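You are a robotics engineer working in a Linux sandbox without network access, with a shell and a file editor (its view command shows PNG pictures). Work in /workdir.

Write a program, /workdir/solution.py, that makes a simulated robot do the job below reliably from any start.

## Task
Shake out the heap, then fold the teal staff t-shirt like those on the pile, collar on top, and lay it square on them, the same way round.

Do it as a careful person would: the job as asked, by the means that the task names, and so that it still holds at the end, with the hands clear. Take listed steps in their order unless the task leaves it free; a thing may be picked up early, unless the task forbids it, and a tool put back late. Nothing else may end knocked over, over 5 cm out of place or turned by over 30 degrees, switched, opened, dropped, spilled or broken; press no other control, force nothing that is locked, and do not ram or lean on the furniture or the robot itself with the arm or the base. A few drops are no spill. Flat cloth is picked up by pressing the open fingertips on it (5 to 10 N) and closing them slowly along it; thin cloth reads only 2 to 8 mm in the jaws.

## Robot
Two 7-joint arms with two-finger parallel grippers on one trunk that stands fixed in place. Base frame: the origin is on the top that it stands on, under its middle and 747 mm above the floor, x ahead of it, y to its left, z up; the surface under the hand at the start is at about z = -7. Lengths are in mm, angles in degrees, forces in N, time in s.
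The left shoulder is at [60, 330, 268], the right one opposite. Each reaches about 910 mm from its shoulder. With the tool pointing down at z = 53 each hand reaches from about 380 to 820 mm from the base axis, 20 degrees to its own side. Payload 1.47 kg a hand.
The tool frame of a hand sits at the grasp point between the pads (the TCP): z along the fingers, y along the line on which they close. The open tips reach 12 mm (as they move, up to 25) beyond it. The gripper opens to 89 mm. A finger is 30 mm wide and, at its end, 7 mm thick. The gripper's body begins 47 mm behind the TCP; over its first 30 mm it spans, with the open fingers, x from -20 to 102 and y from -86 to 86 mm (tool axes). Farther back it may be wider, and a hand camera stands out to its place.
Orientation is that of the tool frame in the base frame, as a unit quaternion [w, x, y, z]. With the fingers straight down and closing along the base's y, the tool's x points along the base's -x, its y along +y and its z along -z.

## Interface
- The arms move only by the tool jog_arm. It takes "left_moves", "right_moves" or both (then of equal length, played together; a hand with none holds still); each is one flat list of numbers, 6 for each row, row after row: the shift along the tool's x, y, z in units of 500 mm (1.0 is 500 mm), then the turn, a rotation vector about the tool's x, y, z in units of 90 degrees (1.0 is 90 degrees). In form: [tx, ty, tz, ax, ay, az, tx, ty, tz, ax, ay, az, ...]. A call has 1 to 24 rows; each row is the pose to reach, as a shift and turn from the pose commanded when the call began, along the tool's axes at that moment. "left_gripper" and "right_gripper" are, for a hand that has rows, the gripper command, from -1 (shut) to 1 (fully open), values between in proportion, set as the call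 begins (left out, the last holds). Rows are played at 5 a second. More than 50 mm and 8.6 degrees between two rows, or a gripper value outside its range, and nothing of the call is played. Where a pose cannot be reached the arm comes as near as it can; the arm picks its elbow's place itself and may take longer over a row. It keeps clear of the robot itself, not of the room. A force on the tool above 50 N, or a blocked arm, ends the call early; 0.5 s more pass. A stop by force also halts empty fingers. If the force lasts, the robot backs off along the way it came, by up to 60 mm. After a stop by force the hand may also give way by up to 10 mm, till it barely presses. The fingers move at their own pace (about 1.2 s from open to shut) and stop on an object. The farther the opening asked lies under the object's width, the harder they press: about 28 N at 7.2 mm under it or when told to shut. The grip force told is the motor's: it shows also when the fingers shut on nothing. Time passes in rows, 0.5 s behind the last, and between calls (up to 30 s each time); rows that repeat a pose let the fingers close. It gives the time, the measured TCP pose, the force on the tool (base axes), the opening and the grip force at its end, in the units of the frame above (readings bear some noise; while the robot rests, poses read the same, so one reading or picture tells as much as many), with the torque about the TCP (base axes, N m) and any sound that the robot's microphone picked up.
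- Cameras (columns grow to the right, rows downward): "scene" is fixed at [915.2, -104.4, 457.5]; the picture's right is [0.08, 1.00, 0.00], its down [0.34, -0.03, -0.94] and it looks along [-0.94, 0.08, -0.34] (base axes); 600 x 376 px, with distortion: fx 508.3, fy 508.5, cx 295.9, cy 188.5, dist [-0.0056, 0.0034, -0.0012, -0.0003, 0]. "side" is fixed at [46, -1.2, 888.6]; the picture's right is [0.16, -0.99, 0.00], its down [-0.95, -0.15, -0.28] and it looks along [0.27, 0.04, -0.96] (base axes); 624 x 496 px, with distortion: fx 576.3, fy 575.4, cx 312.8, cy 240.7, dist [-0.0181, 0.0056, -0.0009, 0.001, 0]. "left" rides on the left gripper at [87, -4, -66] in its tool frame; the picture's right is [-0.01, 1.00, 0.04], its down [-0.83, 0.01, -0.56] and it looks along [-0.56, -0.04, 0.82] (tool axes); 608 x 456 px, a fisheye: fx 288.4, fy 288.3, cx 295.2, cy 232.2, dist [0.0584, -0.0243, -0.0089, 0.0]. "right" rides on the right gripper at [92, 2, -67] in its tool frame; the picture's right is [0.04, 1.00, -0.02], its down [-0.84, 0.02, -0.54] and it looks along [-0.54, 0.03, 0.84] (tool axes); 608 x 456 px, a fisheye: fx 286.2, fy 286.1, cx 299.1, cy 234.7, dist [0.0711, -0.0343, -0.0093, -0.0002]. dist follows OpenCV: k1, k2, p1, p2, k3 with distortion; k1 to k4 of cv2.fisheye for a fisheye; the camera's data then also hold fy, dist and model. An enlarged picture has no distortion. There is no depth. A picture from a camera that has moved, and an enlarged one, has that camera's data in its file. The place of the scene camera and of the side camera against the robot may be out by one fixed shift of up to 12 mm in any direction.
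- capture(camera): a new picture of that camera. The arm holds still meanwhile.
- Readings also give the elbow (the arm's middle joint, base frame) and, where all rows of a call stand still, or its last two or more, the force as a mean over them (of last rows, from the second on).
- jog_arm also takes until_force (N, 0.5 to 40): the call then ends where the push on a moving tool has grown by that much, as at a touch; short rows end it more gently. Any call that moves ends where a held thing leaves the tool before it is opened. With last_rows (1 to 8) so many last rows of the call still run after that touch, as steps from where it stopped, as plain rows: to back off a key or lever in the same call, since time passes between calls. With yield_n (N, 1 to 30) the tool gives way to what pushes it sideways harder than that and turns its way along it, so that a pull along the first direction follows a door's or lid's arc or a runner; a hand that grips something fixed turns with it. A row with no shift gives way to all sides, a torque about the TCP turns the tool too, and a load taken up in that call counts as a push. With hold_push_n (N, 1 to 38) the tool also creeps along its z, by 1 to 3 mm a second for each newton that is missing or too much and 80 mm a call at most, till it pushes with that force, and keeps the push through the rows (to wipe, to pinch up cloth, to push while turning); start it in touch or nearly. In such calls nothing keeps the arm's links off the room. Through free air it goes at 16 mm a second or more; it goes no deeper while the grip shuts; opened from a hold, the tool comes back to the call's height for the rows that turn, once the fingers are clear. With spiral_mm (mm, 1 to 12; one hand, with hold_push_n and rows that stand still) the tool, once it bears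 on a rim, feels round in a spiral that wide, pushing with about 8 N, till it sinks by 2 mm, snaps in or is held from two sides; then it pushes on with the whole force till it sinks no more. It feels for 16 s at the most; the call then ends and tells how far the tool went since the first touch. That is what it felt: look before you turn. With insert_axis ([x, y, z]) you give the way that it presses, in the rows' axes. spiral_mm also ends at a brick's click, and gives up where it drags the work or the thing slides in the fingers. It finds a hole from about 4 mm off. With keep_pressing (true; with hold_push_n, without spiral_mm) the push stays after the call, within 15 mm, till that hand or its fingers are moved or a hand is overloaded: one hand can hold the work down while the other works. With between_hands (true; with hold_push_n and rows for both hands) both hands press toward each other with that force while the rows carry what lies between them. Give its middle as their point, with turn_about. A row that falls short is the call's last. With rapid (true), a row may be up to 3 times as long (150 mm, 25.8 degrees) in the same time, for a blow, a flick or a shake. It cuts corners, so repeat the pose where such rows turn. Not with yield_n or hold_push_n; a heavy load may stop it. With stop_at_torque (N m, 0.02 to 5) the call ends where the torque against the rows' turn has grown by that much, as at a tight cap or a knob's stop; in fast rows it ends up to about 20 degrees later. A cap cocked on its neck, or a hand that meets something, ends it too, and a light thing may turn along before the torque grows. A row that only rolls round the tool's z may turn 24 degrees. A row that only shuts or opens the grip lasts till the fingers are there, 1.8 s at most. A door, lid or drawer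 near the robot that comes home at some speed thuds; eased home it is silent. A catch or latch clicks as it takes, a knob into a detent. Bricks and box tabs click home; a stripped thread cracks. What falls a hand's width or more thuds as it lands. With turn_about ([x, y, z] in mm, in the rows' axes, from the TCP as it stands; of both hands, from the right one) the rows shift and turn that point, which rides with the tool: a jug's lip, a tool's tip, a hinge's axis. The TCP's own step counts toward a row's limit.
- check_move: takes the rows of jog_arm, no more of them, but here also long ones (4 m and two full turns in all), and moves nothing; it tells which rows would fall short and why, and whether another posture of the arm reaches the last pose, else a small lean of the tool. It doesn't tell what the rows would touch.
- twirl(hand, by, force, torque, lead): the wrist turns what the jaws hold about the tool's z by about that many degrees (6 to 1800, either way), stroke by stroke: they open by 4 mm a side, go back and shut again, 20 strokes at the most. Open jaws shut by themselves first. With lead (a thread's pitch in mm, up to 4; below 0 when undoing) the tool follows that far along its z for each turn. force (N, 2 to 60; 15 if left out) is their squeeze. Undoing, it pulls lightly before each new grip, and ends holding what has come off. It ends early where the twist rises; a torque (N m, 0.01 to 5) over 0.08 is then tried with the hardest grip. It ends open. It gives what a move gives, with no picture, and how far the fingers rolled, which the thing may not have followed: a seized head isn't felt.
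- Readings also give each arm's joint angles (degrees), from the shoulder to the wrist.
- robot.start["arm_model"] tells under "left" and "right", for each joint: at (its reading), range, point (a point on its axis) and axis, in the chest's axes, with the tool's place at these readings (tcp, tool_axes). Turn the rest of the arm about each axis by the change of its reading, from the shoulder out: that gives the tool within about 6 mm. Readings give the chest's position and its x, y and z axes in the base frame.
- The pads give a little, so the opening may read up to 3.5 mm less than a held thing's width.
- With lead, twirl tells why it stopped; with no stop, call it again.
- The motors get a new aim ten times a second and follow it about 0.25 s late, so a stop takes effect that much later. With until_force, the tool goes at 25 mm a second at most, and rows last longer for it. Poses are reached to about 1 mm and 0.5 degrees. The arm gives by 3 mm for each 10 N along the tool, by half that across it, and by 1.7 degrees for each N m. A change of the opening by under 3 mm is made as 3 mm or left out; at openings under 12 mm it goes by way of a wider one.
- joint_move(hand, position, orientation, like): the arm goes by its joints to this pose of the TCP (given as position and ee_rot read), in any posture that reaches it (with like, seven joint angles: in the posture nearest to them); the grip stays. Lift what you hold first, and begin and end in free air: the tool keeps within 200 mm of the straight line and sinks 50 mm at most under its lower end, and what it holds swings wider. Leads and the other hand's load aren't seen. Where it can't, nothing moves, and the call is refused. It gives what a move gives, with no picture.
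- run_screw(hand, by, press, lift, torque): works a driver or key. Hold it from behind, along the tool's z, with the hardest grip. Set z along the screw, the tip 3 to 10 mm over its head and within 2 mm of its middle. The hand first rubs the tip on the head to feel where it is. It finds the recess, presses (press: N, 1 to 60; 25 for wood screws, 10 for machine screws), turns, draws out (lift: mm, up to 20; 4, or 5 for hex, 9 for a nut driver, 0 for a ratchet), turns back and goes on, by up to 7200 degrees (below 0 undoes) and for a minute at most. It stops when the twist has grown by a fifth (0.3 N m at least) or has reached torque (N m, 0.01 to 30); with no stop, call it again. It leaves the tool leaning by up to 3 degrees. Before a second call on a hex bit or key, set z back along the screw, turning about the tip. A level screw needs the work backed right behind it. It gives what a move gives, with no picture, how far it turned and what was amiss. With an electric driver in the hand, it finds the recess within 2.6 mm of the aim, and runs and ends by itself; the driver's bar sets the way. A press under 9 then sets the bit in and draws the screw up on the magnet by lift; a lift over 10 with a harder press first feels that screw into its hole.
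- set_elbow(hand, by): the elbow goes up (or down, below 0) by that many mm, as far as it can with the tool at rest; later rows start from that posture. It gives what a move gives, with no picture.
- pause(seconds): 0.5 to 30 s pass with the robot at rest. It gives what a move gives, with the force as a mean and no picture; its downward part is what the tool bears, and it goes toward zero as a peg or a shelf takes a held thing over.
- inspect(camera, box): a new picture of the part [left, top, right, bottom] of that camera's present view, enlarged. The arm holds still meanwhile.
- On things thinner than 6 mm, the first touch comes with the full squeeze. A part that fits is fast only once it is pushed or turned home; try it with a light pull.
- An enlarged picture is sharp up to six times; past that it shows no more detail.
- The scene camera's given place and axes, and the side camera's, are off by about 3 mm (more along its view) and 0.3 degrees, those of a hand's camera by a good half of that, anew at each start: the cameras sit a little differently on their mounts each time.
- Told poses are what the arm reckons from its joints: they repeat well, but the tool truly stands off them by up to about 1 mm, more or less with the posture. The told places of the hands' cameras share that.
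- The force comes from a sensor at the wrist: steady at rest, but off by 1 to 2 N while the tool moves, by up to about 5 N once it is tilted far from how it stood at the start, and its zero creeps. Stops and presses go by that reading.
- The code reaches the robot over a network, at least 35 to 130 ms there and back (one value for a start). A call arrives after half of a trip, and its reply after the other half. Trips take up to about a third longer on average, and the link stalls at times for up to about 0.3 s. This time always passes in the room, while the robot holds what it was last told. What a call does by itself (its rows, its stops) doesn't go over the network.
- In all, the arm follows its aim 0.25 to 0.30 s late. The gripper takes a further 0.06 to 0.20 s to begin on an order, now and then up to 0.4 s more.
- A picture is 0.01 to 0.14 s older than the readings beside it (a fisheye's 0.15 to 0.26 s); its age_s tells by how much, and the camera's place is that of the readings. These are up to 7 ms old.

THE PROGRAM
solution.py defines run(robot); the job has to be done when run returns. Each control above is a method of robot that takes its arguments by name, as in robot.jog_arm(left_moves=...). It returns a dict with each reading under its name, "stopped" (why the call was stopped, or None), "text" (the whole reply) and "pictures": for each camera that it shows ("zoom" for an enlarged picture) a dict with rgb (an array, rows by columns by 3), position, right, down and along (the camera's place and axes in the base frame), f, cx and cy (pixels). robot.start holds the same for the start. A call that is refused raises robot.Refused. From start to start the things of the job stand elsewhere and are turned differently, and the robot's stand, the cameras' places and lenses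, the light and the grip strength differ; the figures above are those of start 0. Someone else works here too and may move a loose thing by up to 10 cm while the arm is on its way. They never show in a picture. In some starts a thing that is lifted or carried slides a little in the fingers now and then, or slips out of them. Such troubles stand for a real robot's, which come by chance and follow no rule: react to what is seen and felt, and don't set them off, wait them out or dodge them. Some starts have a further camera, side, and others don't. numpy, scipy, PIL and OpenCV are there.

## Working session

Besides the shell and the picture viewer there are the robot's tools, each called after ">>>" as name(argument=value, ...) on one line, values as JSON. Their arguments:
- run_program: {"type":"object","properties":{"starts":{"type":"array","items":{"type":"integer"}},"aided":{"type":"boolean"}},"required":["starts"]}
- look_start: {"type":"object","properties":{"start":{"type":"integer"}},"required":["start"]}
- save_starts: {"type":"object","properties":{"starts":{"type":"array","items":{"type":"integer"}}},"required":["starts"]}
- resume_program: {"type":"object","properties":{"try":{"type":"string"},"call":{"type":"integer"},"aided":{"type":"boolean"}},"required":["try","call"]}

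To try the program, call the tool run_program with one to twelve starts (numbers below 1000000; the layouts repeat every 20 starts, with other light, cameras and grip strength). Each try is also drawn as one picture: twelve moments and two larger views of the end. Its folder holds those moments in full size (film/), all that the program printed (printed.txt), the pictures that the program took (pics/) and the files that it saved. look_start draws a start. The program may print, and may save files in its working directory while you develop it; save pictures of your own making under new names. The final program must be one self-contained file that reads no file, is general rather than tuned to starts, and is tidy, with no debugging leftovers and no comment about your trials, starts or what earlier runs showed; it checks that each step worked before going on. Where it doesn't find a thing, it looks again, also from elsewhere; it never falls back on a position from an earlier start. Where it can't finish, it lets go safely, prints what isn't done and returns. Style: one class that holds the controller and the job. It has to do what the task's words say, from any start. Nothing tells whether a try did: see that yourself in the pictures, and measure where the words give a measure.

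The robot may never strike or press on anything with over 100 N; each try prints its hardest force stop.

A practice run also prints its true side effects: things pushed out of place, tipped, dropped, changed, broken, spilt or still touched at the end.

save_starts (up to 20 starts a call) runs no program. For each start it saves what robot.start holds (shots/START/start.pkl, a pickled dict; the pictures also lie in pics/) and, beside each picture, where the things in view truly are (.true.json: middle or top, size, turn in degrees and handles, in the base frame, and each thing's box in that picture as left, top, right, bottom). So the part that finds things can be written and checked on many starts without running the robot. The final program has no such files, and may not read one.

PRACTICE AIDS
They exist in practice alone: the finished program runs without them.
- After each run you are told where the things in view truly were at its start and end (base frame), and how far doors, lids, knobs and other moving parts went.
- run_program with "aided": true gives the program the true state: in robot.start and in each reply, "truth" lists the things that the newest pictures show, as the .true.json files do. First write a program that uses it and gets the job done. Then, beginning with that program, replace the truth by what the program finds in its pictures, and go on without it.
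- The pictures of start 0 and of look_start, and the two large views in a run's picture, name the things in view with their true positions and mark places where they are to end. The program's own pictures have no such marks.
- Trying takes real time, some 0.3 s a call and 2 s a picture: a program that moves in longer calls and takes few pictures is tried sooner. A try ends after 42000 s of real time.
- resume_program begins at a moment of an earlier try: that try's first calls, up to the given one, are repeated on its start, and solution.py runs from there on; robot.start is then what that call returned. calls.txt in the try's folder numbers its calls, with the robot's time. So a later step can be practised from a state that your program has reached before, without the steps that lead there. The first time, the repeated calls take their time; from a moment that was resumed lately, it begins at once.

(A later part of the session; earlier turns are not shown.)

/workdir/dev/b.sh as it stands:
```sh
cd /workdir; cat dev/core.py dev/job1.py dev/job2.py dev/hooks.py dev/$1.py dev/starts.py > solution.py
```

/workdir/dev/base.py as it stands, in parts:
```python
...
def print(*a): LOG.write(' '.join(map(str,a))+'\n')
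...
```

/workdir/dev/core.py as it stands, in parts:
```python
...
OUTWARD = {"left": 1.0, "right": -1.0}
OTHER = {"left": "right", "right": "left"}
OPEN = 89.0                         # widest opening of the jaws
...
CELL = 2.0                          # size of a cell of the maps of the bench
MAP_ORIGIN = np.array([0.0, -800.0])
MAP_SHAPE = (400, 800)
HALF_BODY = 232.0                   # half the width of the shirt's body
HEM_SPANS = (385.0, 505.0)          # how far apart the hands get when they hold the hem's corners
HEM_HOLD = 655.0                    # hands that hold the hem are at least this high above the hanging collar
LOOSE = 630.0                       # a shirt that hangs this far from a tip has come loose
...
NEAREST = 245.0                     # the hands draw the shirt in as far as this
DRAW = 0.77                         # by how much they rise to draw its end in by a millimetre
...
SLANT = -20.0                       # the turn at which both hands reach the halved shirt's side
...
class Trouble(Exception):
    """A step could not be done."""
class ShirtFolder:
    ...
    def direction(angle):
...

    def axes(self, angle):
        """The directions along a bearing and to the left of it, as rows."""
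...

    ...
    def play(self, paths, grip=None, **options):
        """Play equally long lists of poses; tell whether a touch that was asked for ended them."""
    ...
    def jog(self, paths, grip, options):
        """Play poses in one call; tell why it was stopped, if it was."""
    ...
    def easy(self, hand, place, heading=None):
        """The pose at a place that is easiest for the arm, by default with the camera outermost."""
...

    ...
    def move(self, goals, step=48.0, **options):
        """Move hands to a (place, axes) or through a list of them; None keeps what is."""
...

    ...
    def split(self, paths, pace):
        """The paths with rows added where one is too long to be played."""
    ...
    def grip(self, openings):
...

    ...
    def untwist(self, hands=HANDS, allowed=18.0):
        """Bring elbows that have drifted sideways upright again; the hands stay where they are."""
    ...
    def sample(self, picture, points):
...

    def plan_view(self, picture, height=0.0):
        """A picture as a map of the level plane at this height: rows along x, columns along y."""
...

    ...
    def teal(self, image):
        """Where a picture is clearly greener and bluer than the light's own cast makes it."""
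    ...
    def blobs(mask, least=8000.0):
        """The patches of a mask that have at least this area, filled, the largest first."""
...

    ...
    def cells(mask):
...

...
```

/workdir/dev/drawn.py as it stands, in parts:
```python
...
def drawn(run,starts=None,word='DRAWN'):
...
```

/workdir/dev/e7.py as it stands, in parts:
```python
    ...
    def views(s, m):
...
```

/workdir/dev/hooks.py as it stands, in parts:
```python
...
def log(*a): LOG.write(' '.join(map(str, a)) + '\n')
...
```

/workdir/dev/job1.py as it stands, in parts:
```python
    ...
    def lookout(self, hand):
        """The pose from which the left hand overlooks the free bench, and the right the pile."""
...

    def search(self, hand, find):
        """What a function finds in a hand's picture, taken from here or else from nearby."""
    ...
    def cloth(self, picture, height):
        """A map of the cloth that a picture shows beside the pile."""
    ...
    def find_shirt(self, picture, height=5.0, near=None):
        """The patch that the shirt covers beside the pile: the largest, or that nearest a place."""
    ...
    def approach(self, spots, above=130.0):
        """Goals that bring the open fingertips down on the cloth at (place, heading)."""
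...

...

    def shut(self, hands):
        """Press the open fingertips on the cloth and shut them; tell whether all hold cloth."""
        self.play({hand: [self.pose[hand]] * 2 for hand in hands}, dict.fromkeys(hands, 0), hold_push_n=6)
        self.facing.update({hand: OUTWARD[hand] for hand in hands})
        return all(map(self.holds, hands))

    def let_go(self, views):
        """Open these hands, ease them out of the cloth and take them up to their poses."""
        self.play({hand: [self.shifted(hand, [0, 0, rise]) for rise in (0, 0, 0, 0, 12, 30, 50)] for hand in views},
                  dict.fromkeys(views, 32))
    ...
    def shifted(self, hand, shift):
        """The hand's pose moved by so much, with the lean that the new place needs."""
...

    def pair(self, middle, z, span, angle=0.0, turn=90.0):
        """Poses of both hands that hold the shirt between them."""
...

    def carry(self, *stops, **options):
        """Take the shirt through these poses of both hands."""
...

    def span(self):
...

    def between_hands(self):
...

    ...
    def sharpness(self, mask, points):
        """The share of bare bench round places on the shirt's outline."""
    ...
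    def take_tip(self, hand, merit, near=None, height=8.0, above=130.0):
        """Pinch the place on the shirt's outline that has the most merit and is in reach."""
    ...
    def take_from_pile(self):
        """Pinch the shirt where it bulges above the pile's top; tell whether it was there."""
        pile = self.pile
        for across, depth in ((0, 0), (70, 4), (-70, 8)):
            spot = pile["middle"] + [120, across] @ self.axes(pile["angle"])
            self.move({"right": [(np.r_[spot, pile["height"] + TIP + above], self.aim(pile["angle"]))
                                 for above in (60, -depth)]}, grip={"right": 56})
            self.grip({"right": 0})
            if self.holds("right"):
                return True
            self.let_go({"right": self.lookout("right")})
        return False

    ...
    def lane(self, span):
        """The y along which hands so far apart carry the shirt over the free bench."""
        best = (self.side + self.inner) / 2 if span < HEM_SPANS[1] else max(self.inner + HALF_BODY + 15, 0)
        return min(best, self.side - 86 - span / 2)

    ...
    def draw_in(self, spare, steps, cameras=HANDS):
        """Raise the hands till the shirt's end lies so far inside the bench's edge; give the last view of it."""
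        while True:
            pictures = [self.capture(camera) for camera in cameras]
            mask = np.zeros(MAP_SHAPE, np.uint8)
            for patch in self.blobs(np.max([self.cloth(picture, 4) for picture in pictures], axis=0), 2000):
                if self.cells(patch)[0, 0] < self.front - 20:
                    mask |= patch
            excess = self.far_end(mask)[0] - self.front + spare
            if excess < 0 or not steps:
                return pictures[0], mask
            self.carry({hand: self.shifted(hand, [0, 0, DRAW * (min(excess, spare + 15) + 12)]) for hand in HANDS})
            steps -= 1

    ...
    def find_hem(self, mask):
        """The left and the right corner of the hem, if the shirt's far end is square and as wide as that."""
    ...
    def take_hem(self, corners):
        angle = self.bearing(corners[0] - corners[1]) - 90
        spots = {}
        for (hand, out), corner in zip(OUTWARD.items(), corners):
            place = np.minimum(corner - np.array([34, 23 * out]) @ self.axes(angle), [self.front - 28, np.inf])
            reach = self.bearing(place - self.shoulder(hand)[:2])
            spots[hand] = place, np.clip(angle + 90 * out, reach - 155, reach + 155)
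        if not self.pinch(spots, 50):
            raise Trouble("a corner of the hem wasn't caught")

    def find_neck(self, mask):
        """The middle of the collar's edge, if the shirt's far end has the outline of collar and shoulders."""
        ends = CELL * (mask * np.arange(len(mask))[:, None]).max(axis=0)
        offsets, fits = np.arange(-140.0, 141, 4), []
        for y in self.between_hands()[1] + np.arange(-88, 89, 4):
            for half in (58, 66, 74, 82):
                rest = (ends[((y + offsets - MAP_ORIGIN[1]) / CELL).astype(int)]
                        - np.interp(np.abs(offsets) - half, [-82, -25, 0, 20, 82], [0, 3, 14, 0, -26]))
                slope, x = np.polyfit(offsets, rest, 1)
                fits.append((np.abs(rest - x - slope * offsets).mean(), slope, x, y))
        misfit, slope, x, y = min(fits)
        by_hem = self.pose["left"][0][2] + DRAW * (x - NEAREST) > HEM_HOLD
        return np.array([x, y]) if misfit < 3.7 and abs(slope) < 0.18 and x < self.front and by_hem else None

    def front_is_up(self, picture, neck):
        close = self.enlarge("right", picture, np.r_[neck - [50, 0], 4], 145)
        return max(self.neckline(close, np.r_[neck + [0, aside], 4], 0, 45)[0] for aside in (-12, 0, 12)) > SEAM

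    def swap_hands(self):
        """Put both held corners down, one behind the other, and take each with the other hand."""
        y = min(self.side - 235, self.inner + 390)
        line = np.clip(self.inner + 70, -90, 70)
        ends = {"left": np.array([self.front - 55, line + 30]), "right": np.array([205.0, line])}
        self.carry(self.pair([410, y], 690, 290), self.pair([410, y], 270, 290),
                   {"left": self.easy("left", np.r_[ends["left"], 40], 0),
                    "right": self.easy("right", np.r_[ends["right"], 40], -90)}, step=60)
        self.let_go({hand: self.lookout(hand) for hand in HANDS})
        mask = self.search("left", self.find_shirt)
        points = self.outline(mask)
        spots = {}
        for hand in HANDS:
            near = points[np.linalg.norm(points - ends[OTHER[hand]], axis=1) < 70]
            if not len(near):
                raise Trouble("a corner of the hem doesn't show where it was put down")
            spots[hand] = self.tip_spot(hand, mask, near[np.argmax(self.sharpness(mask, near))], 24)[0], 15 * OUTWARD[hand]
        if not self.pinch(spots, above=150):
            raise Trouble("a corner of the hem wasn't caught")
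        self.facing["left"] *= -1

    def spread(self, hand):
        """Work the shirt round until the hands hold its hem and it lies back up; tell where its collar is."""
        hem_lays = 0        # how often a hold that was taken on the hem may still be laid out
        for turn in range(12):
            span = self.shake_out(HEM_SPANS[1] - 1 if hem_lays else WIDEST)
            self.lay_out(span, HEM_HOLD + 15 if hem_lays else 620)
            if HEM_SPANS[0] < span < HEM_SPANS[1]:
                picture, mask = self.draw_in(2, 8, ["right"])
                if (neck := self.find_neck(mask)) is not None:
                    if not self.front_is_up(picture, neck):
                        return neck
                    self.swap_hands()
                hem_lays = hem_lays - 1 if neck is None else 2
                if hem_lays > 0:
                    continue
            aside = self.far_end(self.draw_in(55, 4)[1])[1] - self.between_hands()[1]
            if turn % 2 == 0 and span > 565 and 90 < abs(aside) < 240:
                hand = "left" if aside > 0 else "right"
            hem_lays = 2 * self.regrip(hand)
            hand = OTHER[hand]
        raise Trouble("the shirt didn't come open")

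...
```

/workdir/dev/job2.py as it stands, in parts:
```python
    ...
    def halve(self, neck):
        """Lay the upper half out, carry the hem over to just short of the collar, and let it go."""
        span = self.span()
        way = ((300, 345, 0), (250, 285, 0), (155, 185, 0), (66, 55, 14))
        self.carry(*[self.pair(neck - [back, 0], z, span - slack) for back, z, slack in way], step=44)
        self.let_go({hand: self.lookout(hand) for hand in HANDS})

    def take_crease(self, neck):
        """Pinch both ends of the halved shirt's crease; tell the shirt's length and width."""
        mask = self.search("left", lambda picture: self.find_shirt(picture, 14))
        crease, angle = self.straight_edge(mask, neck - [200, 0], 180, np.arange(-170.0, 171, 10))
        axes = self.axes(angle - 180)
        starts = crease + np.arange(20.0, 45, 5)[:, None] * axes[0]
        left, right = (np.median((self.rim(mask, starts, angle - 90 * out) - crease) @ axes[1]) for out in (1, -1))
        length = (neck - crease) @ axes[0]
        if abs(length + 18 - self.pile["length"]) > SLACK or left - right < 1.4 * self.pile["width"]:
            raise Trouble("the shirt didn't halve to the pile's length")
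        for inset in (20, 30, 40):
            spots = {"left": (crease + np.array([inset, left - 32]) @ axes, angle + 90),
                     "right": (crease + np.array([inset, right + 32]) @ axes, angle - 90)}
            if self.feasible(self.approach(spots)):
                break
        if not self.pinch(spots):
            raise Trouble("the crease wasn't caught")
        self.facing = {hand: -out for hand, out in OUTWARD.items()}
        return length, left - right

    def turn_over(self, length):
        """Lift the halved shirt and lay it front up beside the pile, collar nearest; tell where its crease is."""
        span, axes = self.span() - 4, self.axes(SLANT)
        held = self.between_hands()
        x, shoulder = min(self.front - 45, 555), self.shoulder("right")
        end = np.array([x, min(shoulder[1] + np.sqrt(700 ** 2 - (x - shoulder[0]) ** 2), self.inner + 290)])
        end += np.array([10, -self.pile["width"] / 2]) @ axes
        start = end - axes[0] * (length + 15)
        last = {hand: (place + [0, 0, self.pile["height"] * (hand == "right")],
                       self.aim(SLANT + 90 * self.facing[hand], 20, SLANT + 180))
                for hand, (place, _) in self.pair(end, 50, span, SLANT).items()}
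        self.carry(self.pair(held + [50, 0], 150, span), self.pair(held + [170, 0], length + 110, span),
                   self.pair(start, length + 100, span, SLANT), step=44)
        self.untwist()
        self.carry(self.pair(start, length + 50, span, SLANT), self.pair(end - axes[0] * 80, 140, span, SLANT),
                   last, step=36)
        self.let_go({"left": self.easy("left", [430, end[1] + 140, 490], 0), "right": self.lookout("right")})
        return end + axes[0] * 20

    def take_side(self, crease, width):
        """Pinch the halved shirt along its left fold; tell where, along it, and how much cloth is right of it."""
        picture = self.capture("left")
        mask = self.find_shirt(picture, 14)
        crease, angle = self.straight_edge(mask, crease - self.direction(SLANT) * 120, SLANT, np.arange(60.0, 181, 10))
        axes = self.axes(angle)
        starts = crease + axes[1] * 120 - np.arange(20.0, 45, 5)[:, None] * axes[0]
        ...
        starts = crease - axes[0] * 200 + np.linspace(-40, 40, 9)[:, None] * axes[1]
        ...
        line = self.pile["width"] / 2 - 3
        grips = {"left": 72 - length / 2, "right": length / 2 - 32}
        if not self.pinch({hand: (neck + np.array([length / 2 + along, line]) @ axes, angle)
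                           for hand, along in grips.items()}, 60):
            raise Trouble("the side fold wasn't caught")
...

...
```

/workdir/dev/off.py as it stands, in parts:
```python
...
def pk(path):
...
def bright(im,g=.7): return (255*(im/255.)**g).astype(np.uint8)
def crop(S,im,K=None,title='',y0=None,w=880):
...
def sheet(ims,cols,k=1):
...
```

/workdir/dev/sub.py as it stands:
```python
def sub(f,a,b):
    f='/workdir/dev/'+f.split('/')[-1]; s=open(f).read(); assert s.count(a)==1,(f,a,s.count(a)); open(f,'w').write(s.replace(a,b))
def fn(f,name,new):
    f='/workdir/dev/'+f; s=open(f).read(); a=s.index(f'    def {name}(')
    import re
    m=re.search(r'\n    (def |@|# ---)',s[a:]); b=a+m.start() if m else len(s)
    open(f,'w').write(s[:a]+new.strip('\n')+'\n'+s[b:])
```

```bash
cd /workdir && rm -rf dev_old6 && mkdir dev_old6 && cp dev/core.py dev/job1.py dev/job2.py dev/hooks.py dev_old6/ && cat > /tmp/ed1.py <<'EOF'
import sys; sys.path.insert(0,'/workdir/dev')
from sub import *
sub('core.py','> 0.6\n','> 1.35\n')
sub('core.py','HEM_HOLD = 655.0 ','HEM_HOLD = 630.0 ')
fn('job1.py','pinch','''
    def pinch(self, spots, width=56.0, above=130.0, least=1.8):
        """Pinch the cloth on the bench at (place, heading); tell whether all these hands hold it."""
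        self.move(self.approach(spots, above), step=80, grip=dict.fromkeys(spots, width))
        self.shut(spots)
        if thin := [hand for hand in spots if self.reading[hand + "_opening"] < least]:
            self.play({hand: [self.shifted(hand, [0, 0, rise]) for rise in [15] * 6 + [3]] for hand in thin},
                      dict.fromkeys(thin, width + 16))
            self.shut(thin)
        return all(map(self.holds, spots))
''')
fn('job1.py','shut','''
    def shut(self, hands):
        """Press the open fingertips on the cloth and shut them along it."""
        press = {"hold_push_n": 7}
        self.play({hand: [self.pose[hand]] * 3 for hand in hands}, **press)
        if self.jog({hand: [self.pose[hand]] * 2 for hand in hands}, dict.fromkeys(hands, 0), press):
            self.grip(dict.fromkeys(hands, 0))
        self.facing.update({hand: OUTWARD[hand] for hand in hands})
''')
fn('job1.py','let_go','''
    def let_go(self, views, drift=(0.0, 0.0)):
        """Open these hands, ease them out of the cloth with this drift and take them up to their poses."""
        way = [np.r_[np.multiply(drift, share), rise] for share, rise in [(0, 0)] * 3 + [(0.4, 0), (0.8, 10), (1, 28), (1, 50)]]
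        self.play({hand: [self.shifted(hand, shift) for shift in way] for hand in views}, dict.fromkeys(views, 32))
        self.move({hand: [self.shifted(hand, [0, 0, 50]), view] for hand, view in views.items()},
                  step=80, grip=dict.fromkeys(views, OPEN))
        self.untwist(views)
''')
sub('job1.py','np.array([34, 23 * out]) @ self.axes(angle), [self.front - 28, np.inf])','np.array([15, 22 * out]) @ self.axes(angle), [self.front - 22, np.inf])')
sub('job1.py','self.pinch(spots, 50)','self.pinch(spots, 46)')
sub('job1.py','near[np.argmax(self.sharpness(mask, near))], 24)[0]','near[np.argmax(self.sharpness(mask, near))], 22)[0]')
sub('job1.py','self.pinch(spots, above=150)','self.pinch(spots, 46, 150)')
fn('job1.py','find_neck','''
    def find_neck(self, mask):
        """The middle of the collar's edge, if the shirt's far end has the outline of collar and shoulders."""
        ends = CELL * (mask * np.arange(len(mask))[:, None]).max(axis=0)
        offsets, fits = np.arange(-140.0, 141, 4), []
        for half in (58, 66, 74, 82):
            beside = np.abs(offsets) - half
            shapes = np.c_[np.ones_like(offsets), offsets, np.interp(beside, [-82, -25, 0, 20], [0, 0.2, 1, 0]),
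                           np.minimum(20 - beside, 0)]
            for y in self.between_hands()[1] + np.arange(-88, 89, 4):
                edge = ends[((y + offsets - MAP_ORIGIN[1]) / CELL).astype(int)]
                fit = np.linalg.lstsq(shapes, edge, rcond=None)[0]
                fits.append((np.abs(shapes @ fit - edge).mean(), y, *fit))
        misfit, y, x, slope, notch, shoulders = min(fits)
        self.dbg = misfit, slope, notch, shoulders
        like_collar = misfit < 3.9 and abs(slope) < 0.2 and 11 < notch < 35 and 0.15 < shoulders < 0.65
        by_hem = self.pose["left"][0][2] + DRAW * (x - NEAREST) > HEM_HOLD
        return np.array([x, y]) if like_collar and by_hem and x < self.front else None
''')
sub('job1.py','''            for patch in self.blobs(np.max([self.cloth(picture, 4) for picture in pictures], axis=0), 2000):
''','''            for patch in self.blobs(np.max([self.cloth(picture, 4) for picture in pictures], axis=0) * lane, 2000):
''')
sub('job1.py','''give the last view of it."""
''','''give the last view of it."""
        lane = np.abs(MAP_ORIGIN[1] + CELL * np.arange(MAP_SHAPE[1]) - self.between_hands()[1]) < 350
''')
sub('job1.py','max(self.inner + HALF_BODY + 15, 0)','max(self.inner + HALF_BODY + 35, 0)')
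sub('job1.py','HEM_HOLD + 15 if hem_lays','HEM_HOLD + 40 if hem_lays')
sub('job1.py','2 * self.regrip(hand)','2 * self.regrip(hand, 0.8 * (span < HEM_SPANS[1]))')
fn('job1.py','regrip','''
    def regrip(self, hand, sideways):
        """Take the laid shirt's hem if that lies farthest, and tell so; else take a far tip in this hand."""
        y = self.between_hands()[1]
        self.carry(self.pair([NEAREST, y], 110, max(self.span() - 20, 260)))
        self.let_go({hand: self.lookout(hand) if hand == "left" else self.easy(hand, [440, 50, 450], 0)})
        near, held = [400, y], self.pose[OTHER[hand]][0][:2]
        hem = self.find_hem(self.search(hand, lambda picture: self.find_shirt(picture, near=near)))
        if hem is None:
            self.take_tip(hand, lambda mask, points: points[:, 0] + sideways * np.abs(points[:, 1] - y)
                          + 300 * self.sharpness(mask, points) - 1000 * (np.linalg.norm(points - held, axis=1) < 265), near)
        else:
            self.let_go({OTHER[hand]: self.shifted(OTHER[hand], [120, 0, 90])})
            self.take_hem(hem)
        return hem is not None
''')
sub('job2.py','(66, 55, 14)','(58, 55, 14)')
sub('job2.py','for inset in (20, 30, 40):','for inset in (14, 24, 34):')
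sub('job2.py','''        if not self.pinch(spots):
            raise Trouble("the crease''','''        if not self.pinch(spots, 46):
            raise Trouble("the crease''')
sub('job2.py','self.pair(end, 50, span, SLANT)','self.pair(end, 42, span, SLANT)')
sub('job2.py','''"right": self.lookout("right")})
        return end + axes[0] * 20''','''"right": self.lookout("right")}, 30 * axes[0])
        return end + axes[0] * 20''')
sub('job2.py','"left": 72 - length / 2','"left": 85 - length / 2')
sub('job2.py','in grips.items()}, 60):','in grips.items()}, 60, least=5.5):')
sub('mk3.py','72 - length','85 - length')
EOF
python /tmp/ed1.py && sh dev/b.sh full && cat > /tmp/t1.py <<'EOF'
import sys; sys.path.insert(0,'/workdir/dev')
from drawn import *
for run in ('016','018'):
  for name,S,p,K in drawn(run,None,'COLLAR'):
    S.reading=None
    lane=np.abs(G['MAP_ORIGIN'][1]+2*np.arange(800)-S.between_hands()[1])<350
    mask=np.zeros((400,800),np.uint8)
    for patch in S.blobs(S.cloth(p,4)*lane,2000):
        if S.cells(patch)[0,0]<S.front-20: mask|=patch
    r=S.find_neck(mask)
    hem=max(min(np.linalg.norm(K[i]-S.pose[h][0]) for i in (0,1)) for h in ('left','right'))
    print(run,name,r,K[4,:2],np.round(S.dbg,2).tolist(),'hem',round(hem))
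EOF
python /tmp/t1.py
```

```text
016 80 #92 [593.3 103.7] [594.7 104. ] [1.32, -0.1, 15.39, 0.27] hem 32
016 81 #100 None [489.2  90.6] [3.49, -0.07, 6.9, 0.73] hem 153
016 81 #136 None [253.3  87. ] [1.66, -0.28, -2.62, 0.02] hem 558
016 82 #93 None [627.1 332.3] [0.93, 0.03, -3.25, 0.06] hem 29
016 82 #148 None [629.4 337.1] [0.72, 0.02, 2.79, -0.06] hem 30
016 83 #58 [607.5 200.7] [606.3 201.1] [1.86, -0.09, 12.56, 0.48] hem 27
016 83 #85 [592.7 184.4] [593.4 188.8] [2.15, 0.01, 19.62, 0.59] hem 27
016 86 #117 None [614.2 233.4] [2.09, 0.01, 8.29, 0.15] hem 39
016 88 #69 None [580.3 314.3] [0.85, 0.02, -2.78, -0.02] hem 42
016 88 #122 None [586.2 269.8] [0.65, 0.01, 3.22, -0.02] hem 45
016 89 #46 None [233.  246.6] [0.56, 0.19, -0.88, 0.05] hem 468
016 89 #75 [584.5  73.1] [584.4  78.7] [2.33, -0.02, 20.96, 0.37] hem 18
016 89 #118 None [220.6 160.9] [25.18, 0.71, -23.1, -0.52] hem 436
016 92 #80 None [604.4 276.7] [1.02, 0.0, -2.34, 0.02] hem 37
016 94 #92 None [328.2  -3.7] [9.76, 0.65, -3.23, 1.29] hem 527
016 94 #123 None [520.1 304. ] [1.43, -0.1, 18.31, 0.39] hem 149
016 97 #91 None [618.3 316.6] [0.73, 0.02, 1.01, -0.11] hem 35
016 97 #156 [590.2 276.3] [592.5 270.3] [1.56, -0.05, 18.37, 0.44] hem 31
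016 98 #80 [582.2 207.5] [583. 207.] [1.54, 0.09, 17.16, 0.41] hem 34
016 99 #66 None [608.  155.3] [0.62, -0.0, -0.14, -0.01] hem 38
016 99 #123 None [620.6 223.8] [0.93, 0.0, 0.02, -0.02] hem 36
018 100 #75 [594.4  43.7] [596.3  24.8] [3.3, 0.09, 14.45, 0.37] hem 26
018 101 #142 [593.1 264.1] [591.1 269.3] [2.08, -0.03, 18.66, 0.24] hem 37
018 103 #163 [596.2 177.6] [598.1 172.2] [1.39, -0.09, 13.73, 0.42] hem 66
018 107 #119 [576.6 288.1] [572.8 283.3] [1.88, -0.01, 16.89, 0.22] hem 54
018 107 #125 [583.7 298.9] [581.4 291.8] [1.72, -0.02, 16.03, 0.23] hem 55
018 107 #144 [574.8 284.3] [572.3 274.3] [2.77, 0.02, 27.19, 0.2] hem 34
018 107 #154 [580.9 288.2] [577.2 276.5] [2.85, 0.03, 27.87, 0.19] hem 36
018 109 #83 [583.9 111.8] [585.2 107.7] [1.15, -0.09, 17.19, 0.45] hem 48
018 110 #88 [597.4 237.7] [598.3 237. ] [1.88, -0.01, 15.73, 0.26] hem 55
018 110 #106 [588.3 221.2] [587.8 212.3] [2.11, 0.1, 20.8, 0.28] hem 37
018 113 #152 [561.3 303.4] [560.8 303.8] [2.12, 0.03, 17.64, 0.21] hem 48
018 113 #166 None [546.6 370.1] [2.79, 0.18, 0.32, 0.48] hem 28
018 114 #176 None [599.9 276.6] [1.5, -0.05, 16.02, 0.66] hem 27
018 116 #75 None [566.9 277.1] [3.54, -0.26, -9.19, 0.52] hem 103
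018 116 #141 None [592.6 326.8] [4.06, 0.22, -4.68, 0.41] hem 90
018 119 #49 None [228.4 346.5] [1.48, 0.17, 2.86, -0.05] hem 443
```

```bash
cd /workdir && cat > /tmp/t2.py <<'EOF'
import sys; sys.path.insert(0,'/workdir/dev')
from drawn import *
ims=[]
for name,S,p,K in drawn('018',['113','114','116','107','100'],'COLLAR'):
    v=S.plan_view(p,4); m=S.teal(v); im=bright(v); cv2.drawContours(im,cv2.findContours(m,cv2.RETR_LIST,cv2.CHAIN_APPROX_NONE)[0],-1,(255,0,0),1)
    ims.append(crop(S,im,K,name))
sheet(ims,4,1.0)
EOF
python /tmp/t2.py
```

```text
(no output)
```

View /workdir/v/a.jpg

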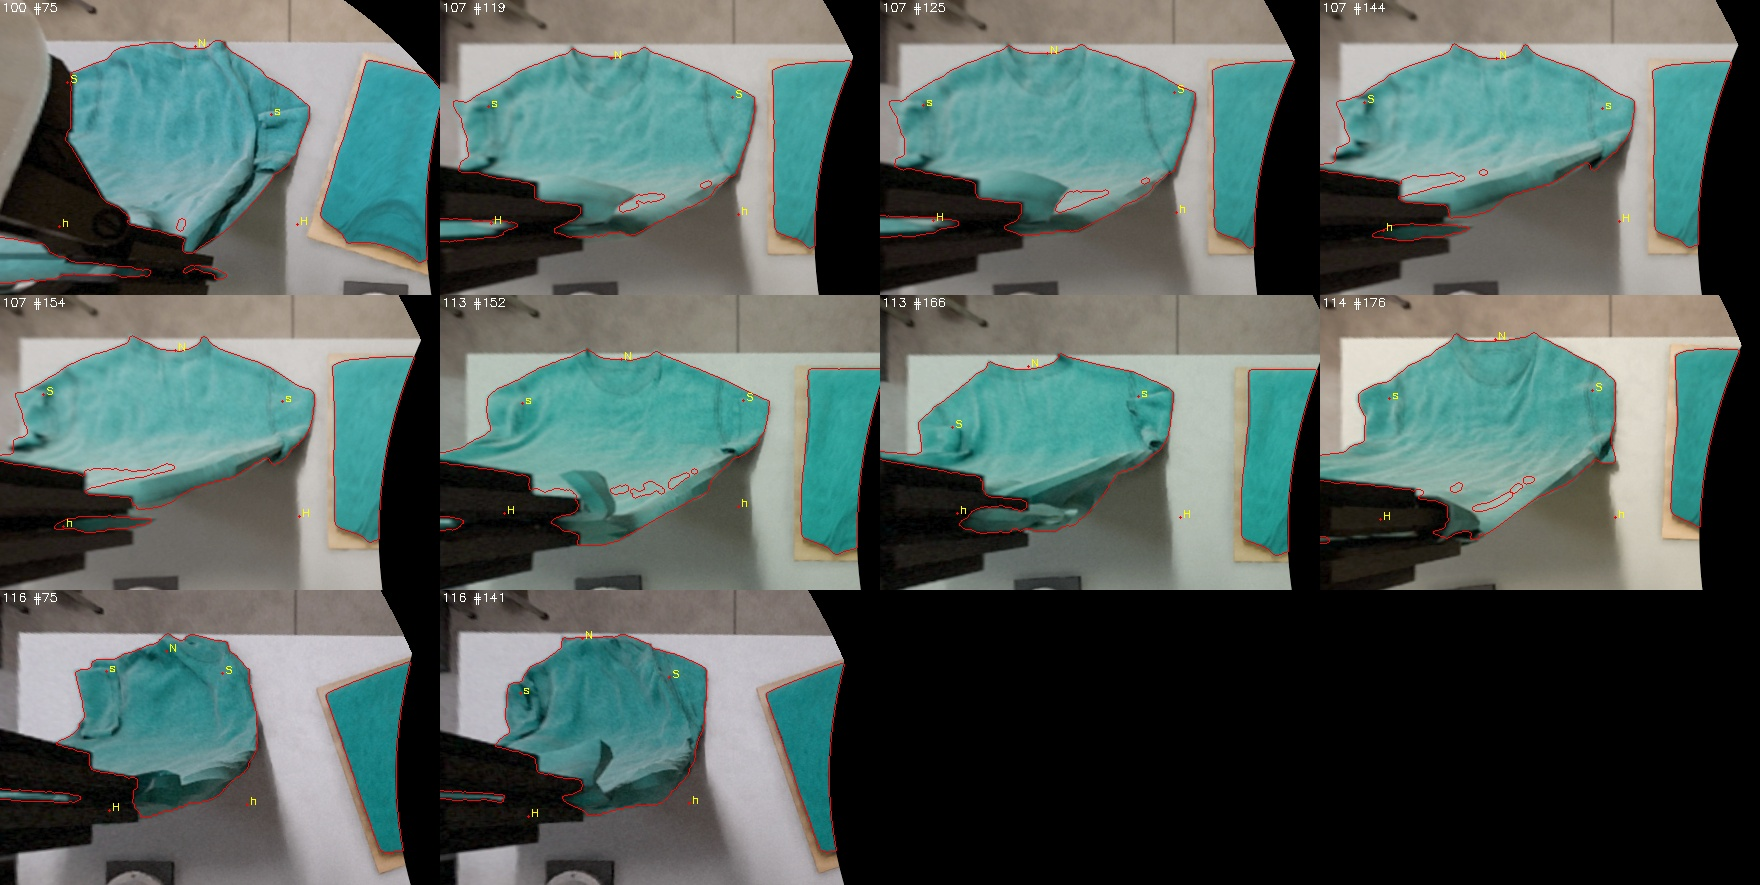

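```bash
cd /workdir && python - <<'EOF'
import sys; sys.path.insert(0,'/workdir/dev')
from sub import *
sub('job1.py','        self.dbg = misfit, slope, notch, shoulders\n','')
sub('job1.py','0.15 < shoulders < 0.65','0.13 < shoulders < 0.72')
EOF
sh dev/b.sh full; cat > /tmp/t3.py <<'EOF'
import sys; sys.path.insert(0,'/workdir/dev')
from drawn import *
ims=[]
for run in ('015','016','017','018'):
  for name,S,p,K in drawn(run,None,'TURNED'):
    v=S.plan_view(p,14); im=bright(v)
    ims.append(crop(S,im,K,run+' '+name,y0=S.inner-220,w=760))
sheet(ims,4,1.2)
EOF
python /tmp/t3.py; cat dev/fin.py
```

```text
"""finished packages over the pile's outline: python dev/fin.py cols pkl..."""
from off import *
ims=[]
for f in sys.argv[2:]:
    S,p,K=pk(f); P=S.pile; ax=S.axes(P['angle'])
    u,v=np.meshgrid(np.arange(215,-215,-1.),np.arange(190,-190,-1.),indexing='ij'); X=P['middle']+np.dstack([u,v])@ax
    im=S.sample(p,np.dstack([X,u*0+float(os.environ.get('H',58))])); m=S.teal(im); im=bright(im)
    _,p0,_=pk(sorted(glob.glob(os.environ.get('D',os.path.dirname(f))+'/p*_right.pkl'))[0]); m0=S.teal(S.sample(p0,np.dstack([X,u*0+38])))
    cv2.drawContours(im,cv2.findContours(m0,0,1)[0],-1,(255,0,0),1)
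    def ext(m): r=np.nonzero(m[:,110:270].mean(1)>.5)[0]; return [215-r[0],215-r[-1]]+[190-np.nonzero(m[k])[0][j] for j in(0,-1) for k in(95,215,335)]
    n=(K[4,:2]-P['middle'])@ax.T if K is not None else np.zeros(2); cv2.circle(im,(int(190-n[1]),int(215-n[0])),2,(255,255,0),-1)
    print(f[-28:],'L,W',round(P['length']),round(P['width']),'far,near,left(f,m,n),right(f,m,n): pile',np.array(ext(m0)),'diff',np.array(ext(m))-ext(m0),'N',n.round())
    cv2.putText(im,f[-28:-4],(2,12),0,.45,(255,0,0)); ims.append(im)
sheet(ims,int(sys.argv[1]),float(os.environ.get('K',1)))
```

View /workdir/v/a.jpg

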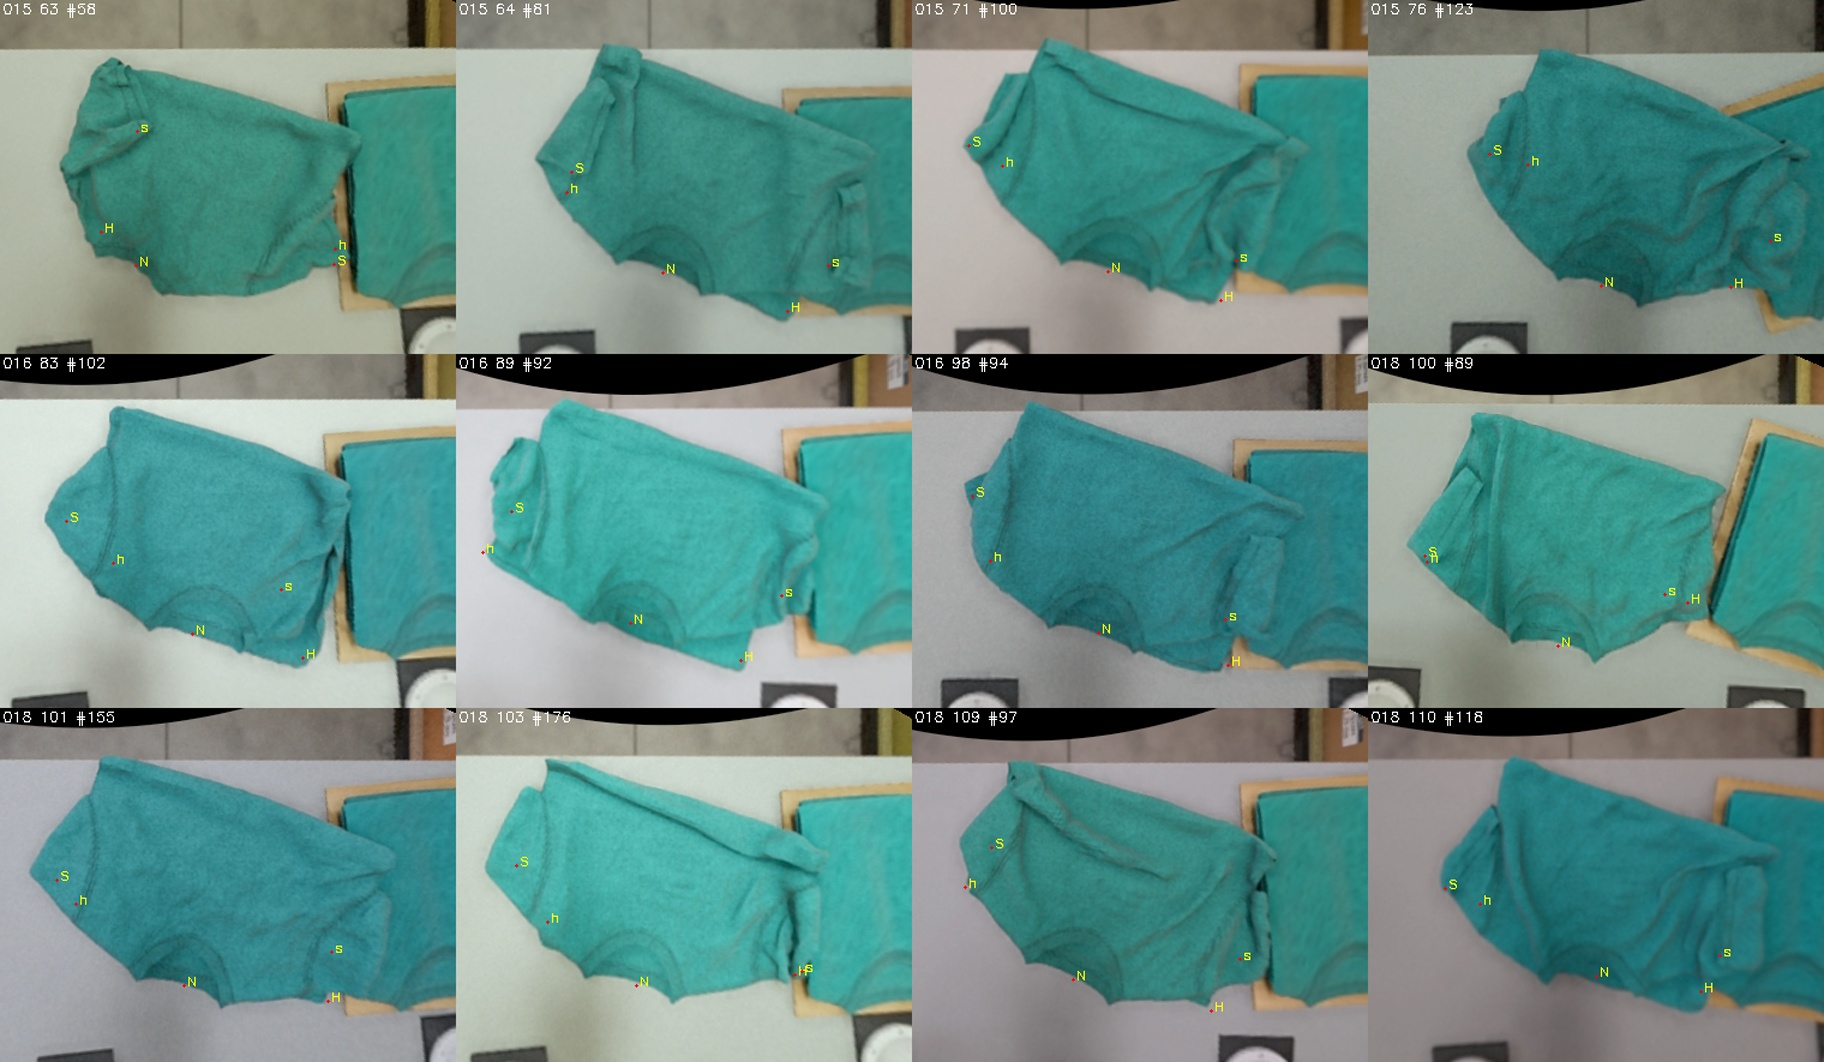

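```bash
cd /workdir && cat > dev/finals.py <<'EOF'
"""paths of the final zooms: python dev/finals.py RUN..."""
import sys,glob,re,os
for run in sys.argv[1:]:
    for d in sorted(glob.glob(f'/workdir/runs/{run}_start*')):
        for l in open(d+'/log.txt'):
            m=re.match(r'\[#(\d+) .*?\] DRAPED',l)
            if m:
                f=f'{d}/p{int(m[1])+2:03d}_zoom.pkl'
                if os.path.exists(f): print(f)
EOF
python dev/finals.py 015 016 017 018; python dev/fin.py 5 $(python dev/finals.py 015 016 018)
```

```text
/workdir/runs/015_start64/p095_zoom.pkl
/workdir/runs/015_start71/p113_zoom.pkl
/workdir/runs/016_start83/p116_zoom.pkl
/workdir/runs/016_start98/p107_zoom.pkl
/workdir/runs/018_start100/p102_zoom.pkl
/workdir/runs/018_start101/p169_zoom.pkl
/workdir/runs/018_start103/p190_zoom.pkl
/workdir/runs/018_start109/p110_zoom.pkl
/workdir/runs/018_start110/p131_zoom.pkl
ns/015_start64/p095_zoom.pkl L,W 334 264 far,near,left(f,m,n),right(f,m,n): pile [ 169 -164  135  135  138 -138 -134 -137] diff [-2  2  2  8  5  5 -4 -1] N [-160.    7.]
ns/015_start71/p113_zoom.pkl L,W 339 266 far,near,left(f,m,n),right(f,m,n): pile [ 170 -167  136  136  139 -138 -135 -140] diff [-1  5 -1  5  4 -6 -7  4] N [-165.   18.]
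ns/016_start83/p116_zoom.pkl L,W 335 265 far,near,left(f,m,n),right(f,m,n): pile [ 169 -164  136  135  137 -134 -132 -137] diff [-2  2 -6  5  6  0 -9  4] N [-159.   23.]
ns/016_start98/p107_zoom.pkl L,W 334 264 far,near,left(f,m,n),right(f,m,n): pile [ 168 -165  137  136  140 -136 -132 -138] diff [ 1 10 -1  1  0  2 -4  6] N [-155.   -1.]
s/018_start100/p102_zoom.pkl L,W 336 265 far,near,left(f,m,n),right(f,m,n): pile [ 168 -164  133  135  138 -134 -134 -137] diff [  7   1   1   7   3   4 -11   6] N [-167.  -15.]
s/018_start101/p169_zoom.pkl L,W 336 267 far,near,left(f,m,n),right(f,m,n): pile [ 170 -164  135  135  139 -135 -132 -138] diff [ 12   6   5   4   1   1 -14  -7] N [-163.   -3.]
s/018_start103/p190_zoom.pkl L,W 337 266 far,near,left(f,m,n),right(f,m,n): pile [ 170 -166  134  134  137 -136 -133 -139] diff [45 10 -1 -6  0  3  2  5] N [-145.  -13.]
s/018_start109/p110_zoom.pkl L,W 334 265 far,near,left(f,m,n),right(f,m,n): pile [ 167 -162  133  135  137 -133 -132 -140] diff [-1  6 15 -7 -2 -1 -5  7] N [-152.    3.]
s/018_start110/p131_zoom.pkl L,W 336 265 far,near,left(f,m,n),right(f,m,n): pile [ 171 -163  134  133  190 -138 -134 -139] diff [ -3   9  -1   7 -45   5  -9   6] N [-151.    2.]
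```

View /workdir/v/a.jpg

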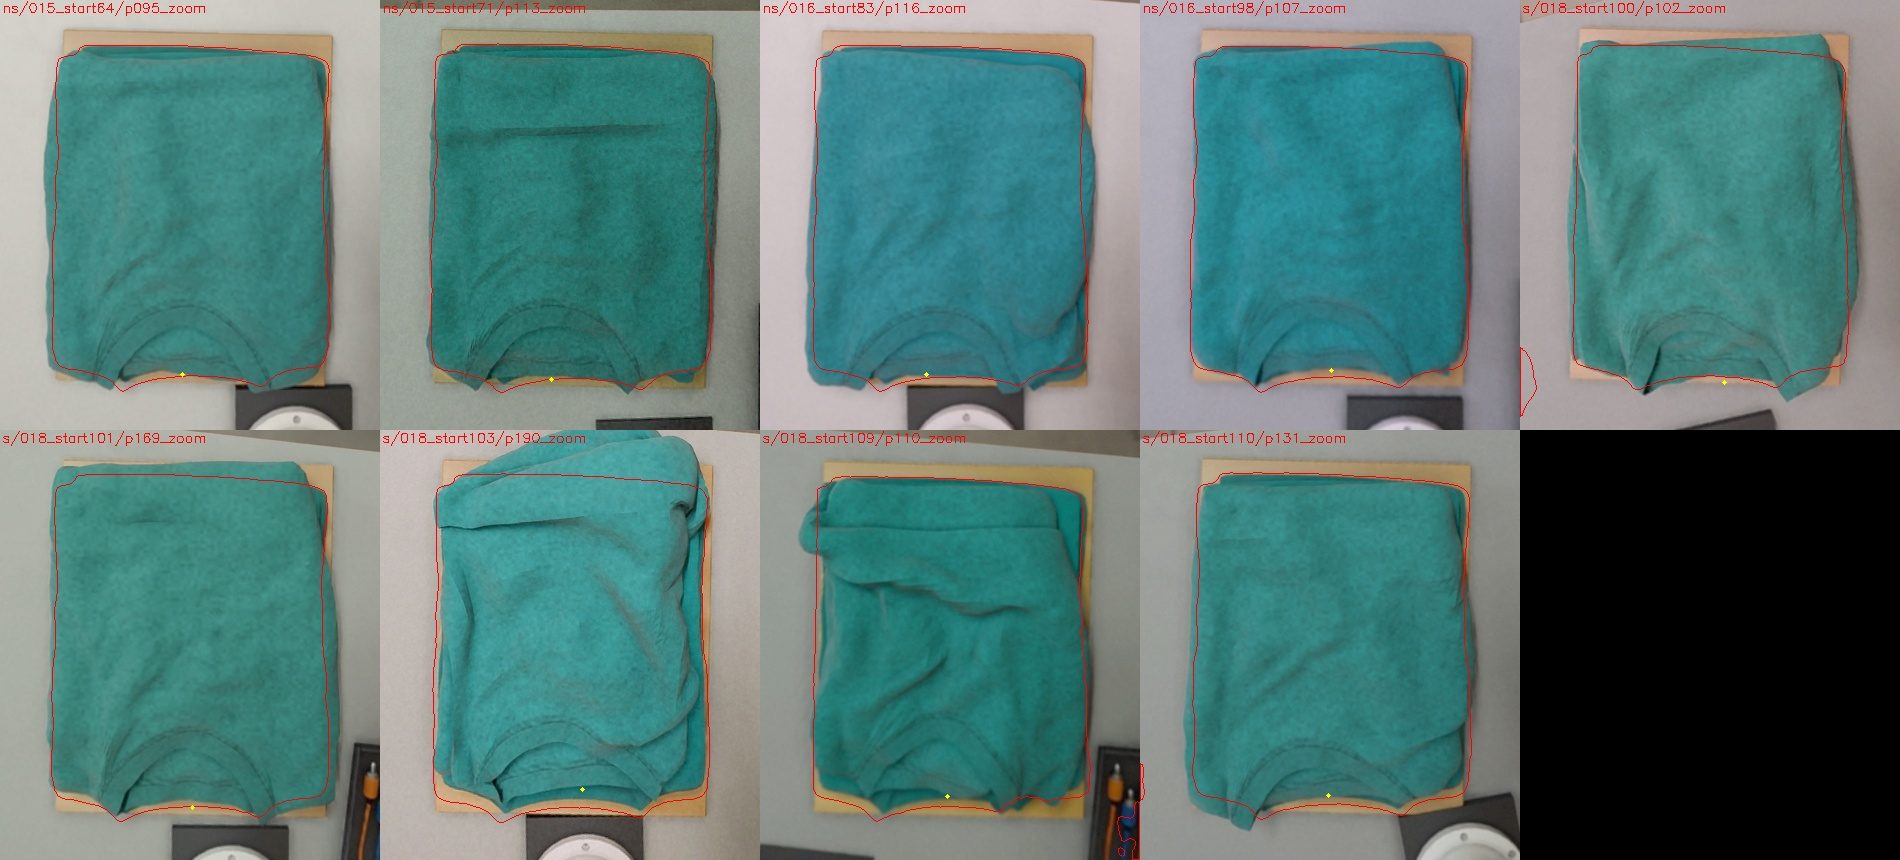

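```bash
cd /workdir && cat > /tmp/t4.py <<'EOF'
import sys,subprocess; sys.path.insert(0,'/workdir/dev')
from drawn import *
from scipy import ndimage
def meas(S,p,neck,angle,z,name):
    u,v=np.meshgrid(np.arange(105,295,1.),np.arange(-105,105,1.),indexing='ij')
    X=neck+np.dstack([u,v])@S.axes(angle)
    im=S.sample(p,np.dstack([X,u*0+z])); sh=np.log(im[...,1:].sum(2)+10.)
    g=ndimage.gaussian_gradient_magnitude(sh,2.5)*100
    print(name,np.round(np.percentile(g,[50,90,97,99]),2).tolist(),[(t,round(100*(g>t).mean(),1)) for t in (1.5,2,2.5)])
    o=np.hstack([bright(im),np.repeat(np.clip(g*80,0,255).astype(np.uint8)[...,None],3,2)])[::-1].copy(); cv2.putText(o,name,(2,12),0,.45,(255,0,0)); return o
ims=[]
for f in subprocess.getoutput('python dev/finals.py 015 016 018').split():
    S,p,K=pk(f); P=S.pile
    ims.append(meas(S,p,P['middle']-160*S.direction(P['angle']),P['angle'],58,f[14:27]))
for run in ('015','016','018'):
  for name,S,p,K in drawn(run,None,'TURNED'):
    ims.append(meas(S,p,K[4,:2],-20,10,'T '+name))
sheet(ims,4,1)
EOF
python /tmp/t4.py | sed 's/np.float64//g'
```

```text
015_start64/p [0.66, 1.31, 1.74, 2.15] [(1.5, (5.9)), (2, (1.4)), (2.5, (0.5))]
015_start71/p [0.88, 2.03, 3.53, 4.9] [(1.5, (20.4)), (2, (10.3)), (2.5, (6.5))]
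016_start83/p [0.63, 1.28, 1.71, 2.13] [(1.5, (5.3)), (2, (1.4)), (2.5, (0.4))]
016_start98/p [0.69, 1.34, 1.7, 1.99] [(1.5, (5.8)), (2, (1.0)), (2.5, (0.1))]
018_start100/ [0.75, 1.58, 2.19, 2.67] [(1.5, (11.9)), (2, (4.3)), (2.5, (1.5))]
018_start101/ [0.7, 1.45, 2.07, 2.65] [(1.5, (9.1)), (2, (3.4)), (2.5, (1.3))]
018_start103/ [0.83, 2.4, 5.62, 8.28] [(1.5, (21.7)), (2, (13.6)), (2.5, (9.3))]
018_start109/ [0.99, 2.93, 5.44, 6.89] [(1.5, (29.0)), (2, (18.0)), (2.5, (12.5))]
018_start110/ [0.72, 1.56, 2.25, 2.76] [(1.5, (11.2)), (2, (4.4)), (2.5, (1.8))]
T 63 #58 [0.68, 1.72, 3.05, 4.05] [(1.5, (12.7)), (2, (7.7)), (2.5, (4.8))]
T 64 #81 [0.55, 1.09, 1.45, 1.76] [(1.5, (2.5)), (2, (0.3)), (2.5, (0.1))]
T 71 #100 [0.61, 1.83, 3.58, 4.85] [(1.5, (13.9)), (2, (8.5)), (2.5, (5.7))]
T 76 #123 [0.77, 1.76, 2.5, 3.11] [(1.5, (15.3)), (2, (6.9)), (2.5, (3.0))]
T 83 #102 [0.5, 0.97, 1.27, 1.59] [(1.5, (1.4)), (2, (0.4)), (2.5, (0.1))]
T 89 #92 [0.48, 0.91, 1.16, 1.42] [(1.5, (0.7)), (2, (0.1)), (2.5, (0.0))]
T 98 #94 [0.61, 1.23, 1.9, 3.11] [(1.5, (5.3)), (2, (2.6)), (2.5, (1.6))]
T 100 #89 [0.61, 1.25, 1.64, 1.92] [(1.5, (4.6)), (2, (0.7)), (2.5, (0.0))]
T 101 #155 [0.61, 1.15, 1.5, 1.83] [(1.5, (3.0)), (2, (0.6)), (2.5, (0.1))]
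T 103 #176 [0.51, 1.84, 5.11, 6.1] [(1.5, (11.3)), (2, (9.5)), (2.5, (8.4))]
T 109 #97 [0.69, 1.88, 2.97, 3.75] [(1.5, (14.9)), (2, (8.8)), (2.5, (5.1))]
T 110 #118 [0.61, 1.43, 2.12, 2.8] [(1.5, (8.7)), (2, (3.6)), (2.5, (1.7))]
```

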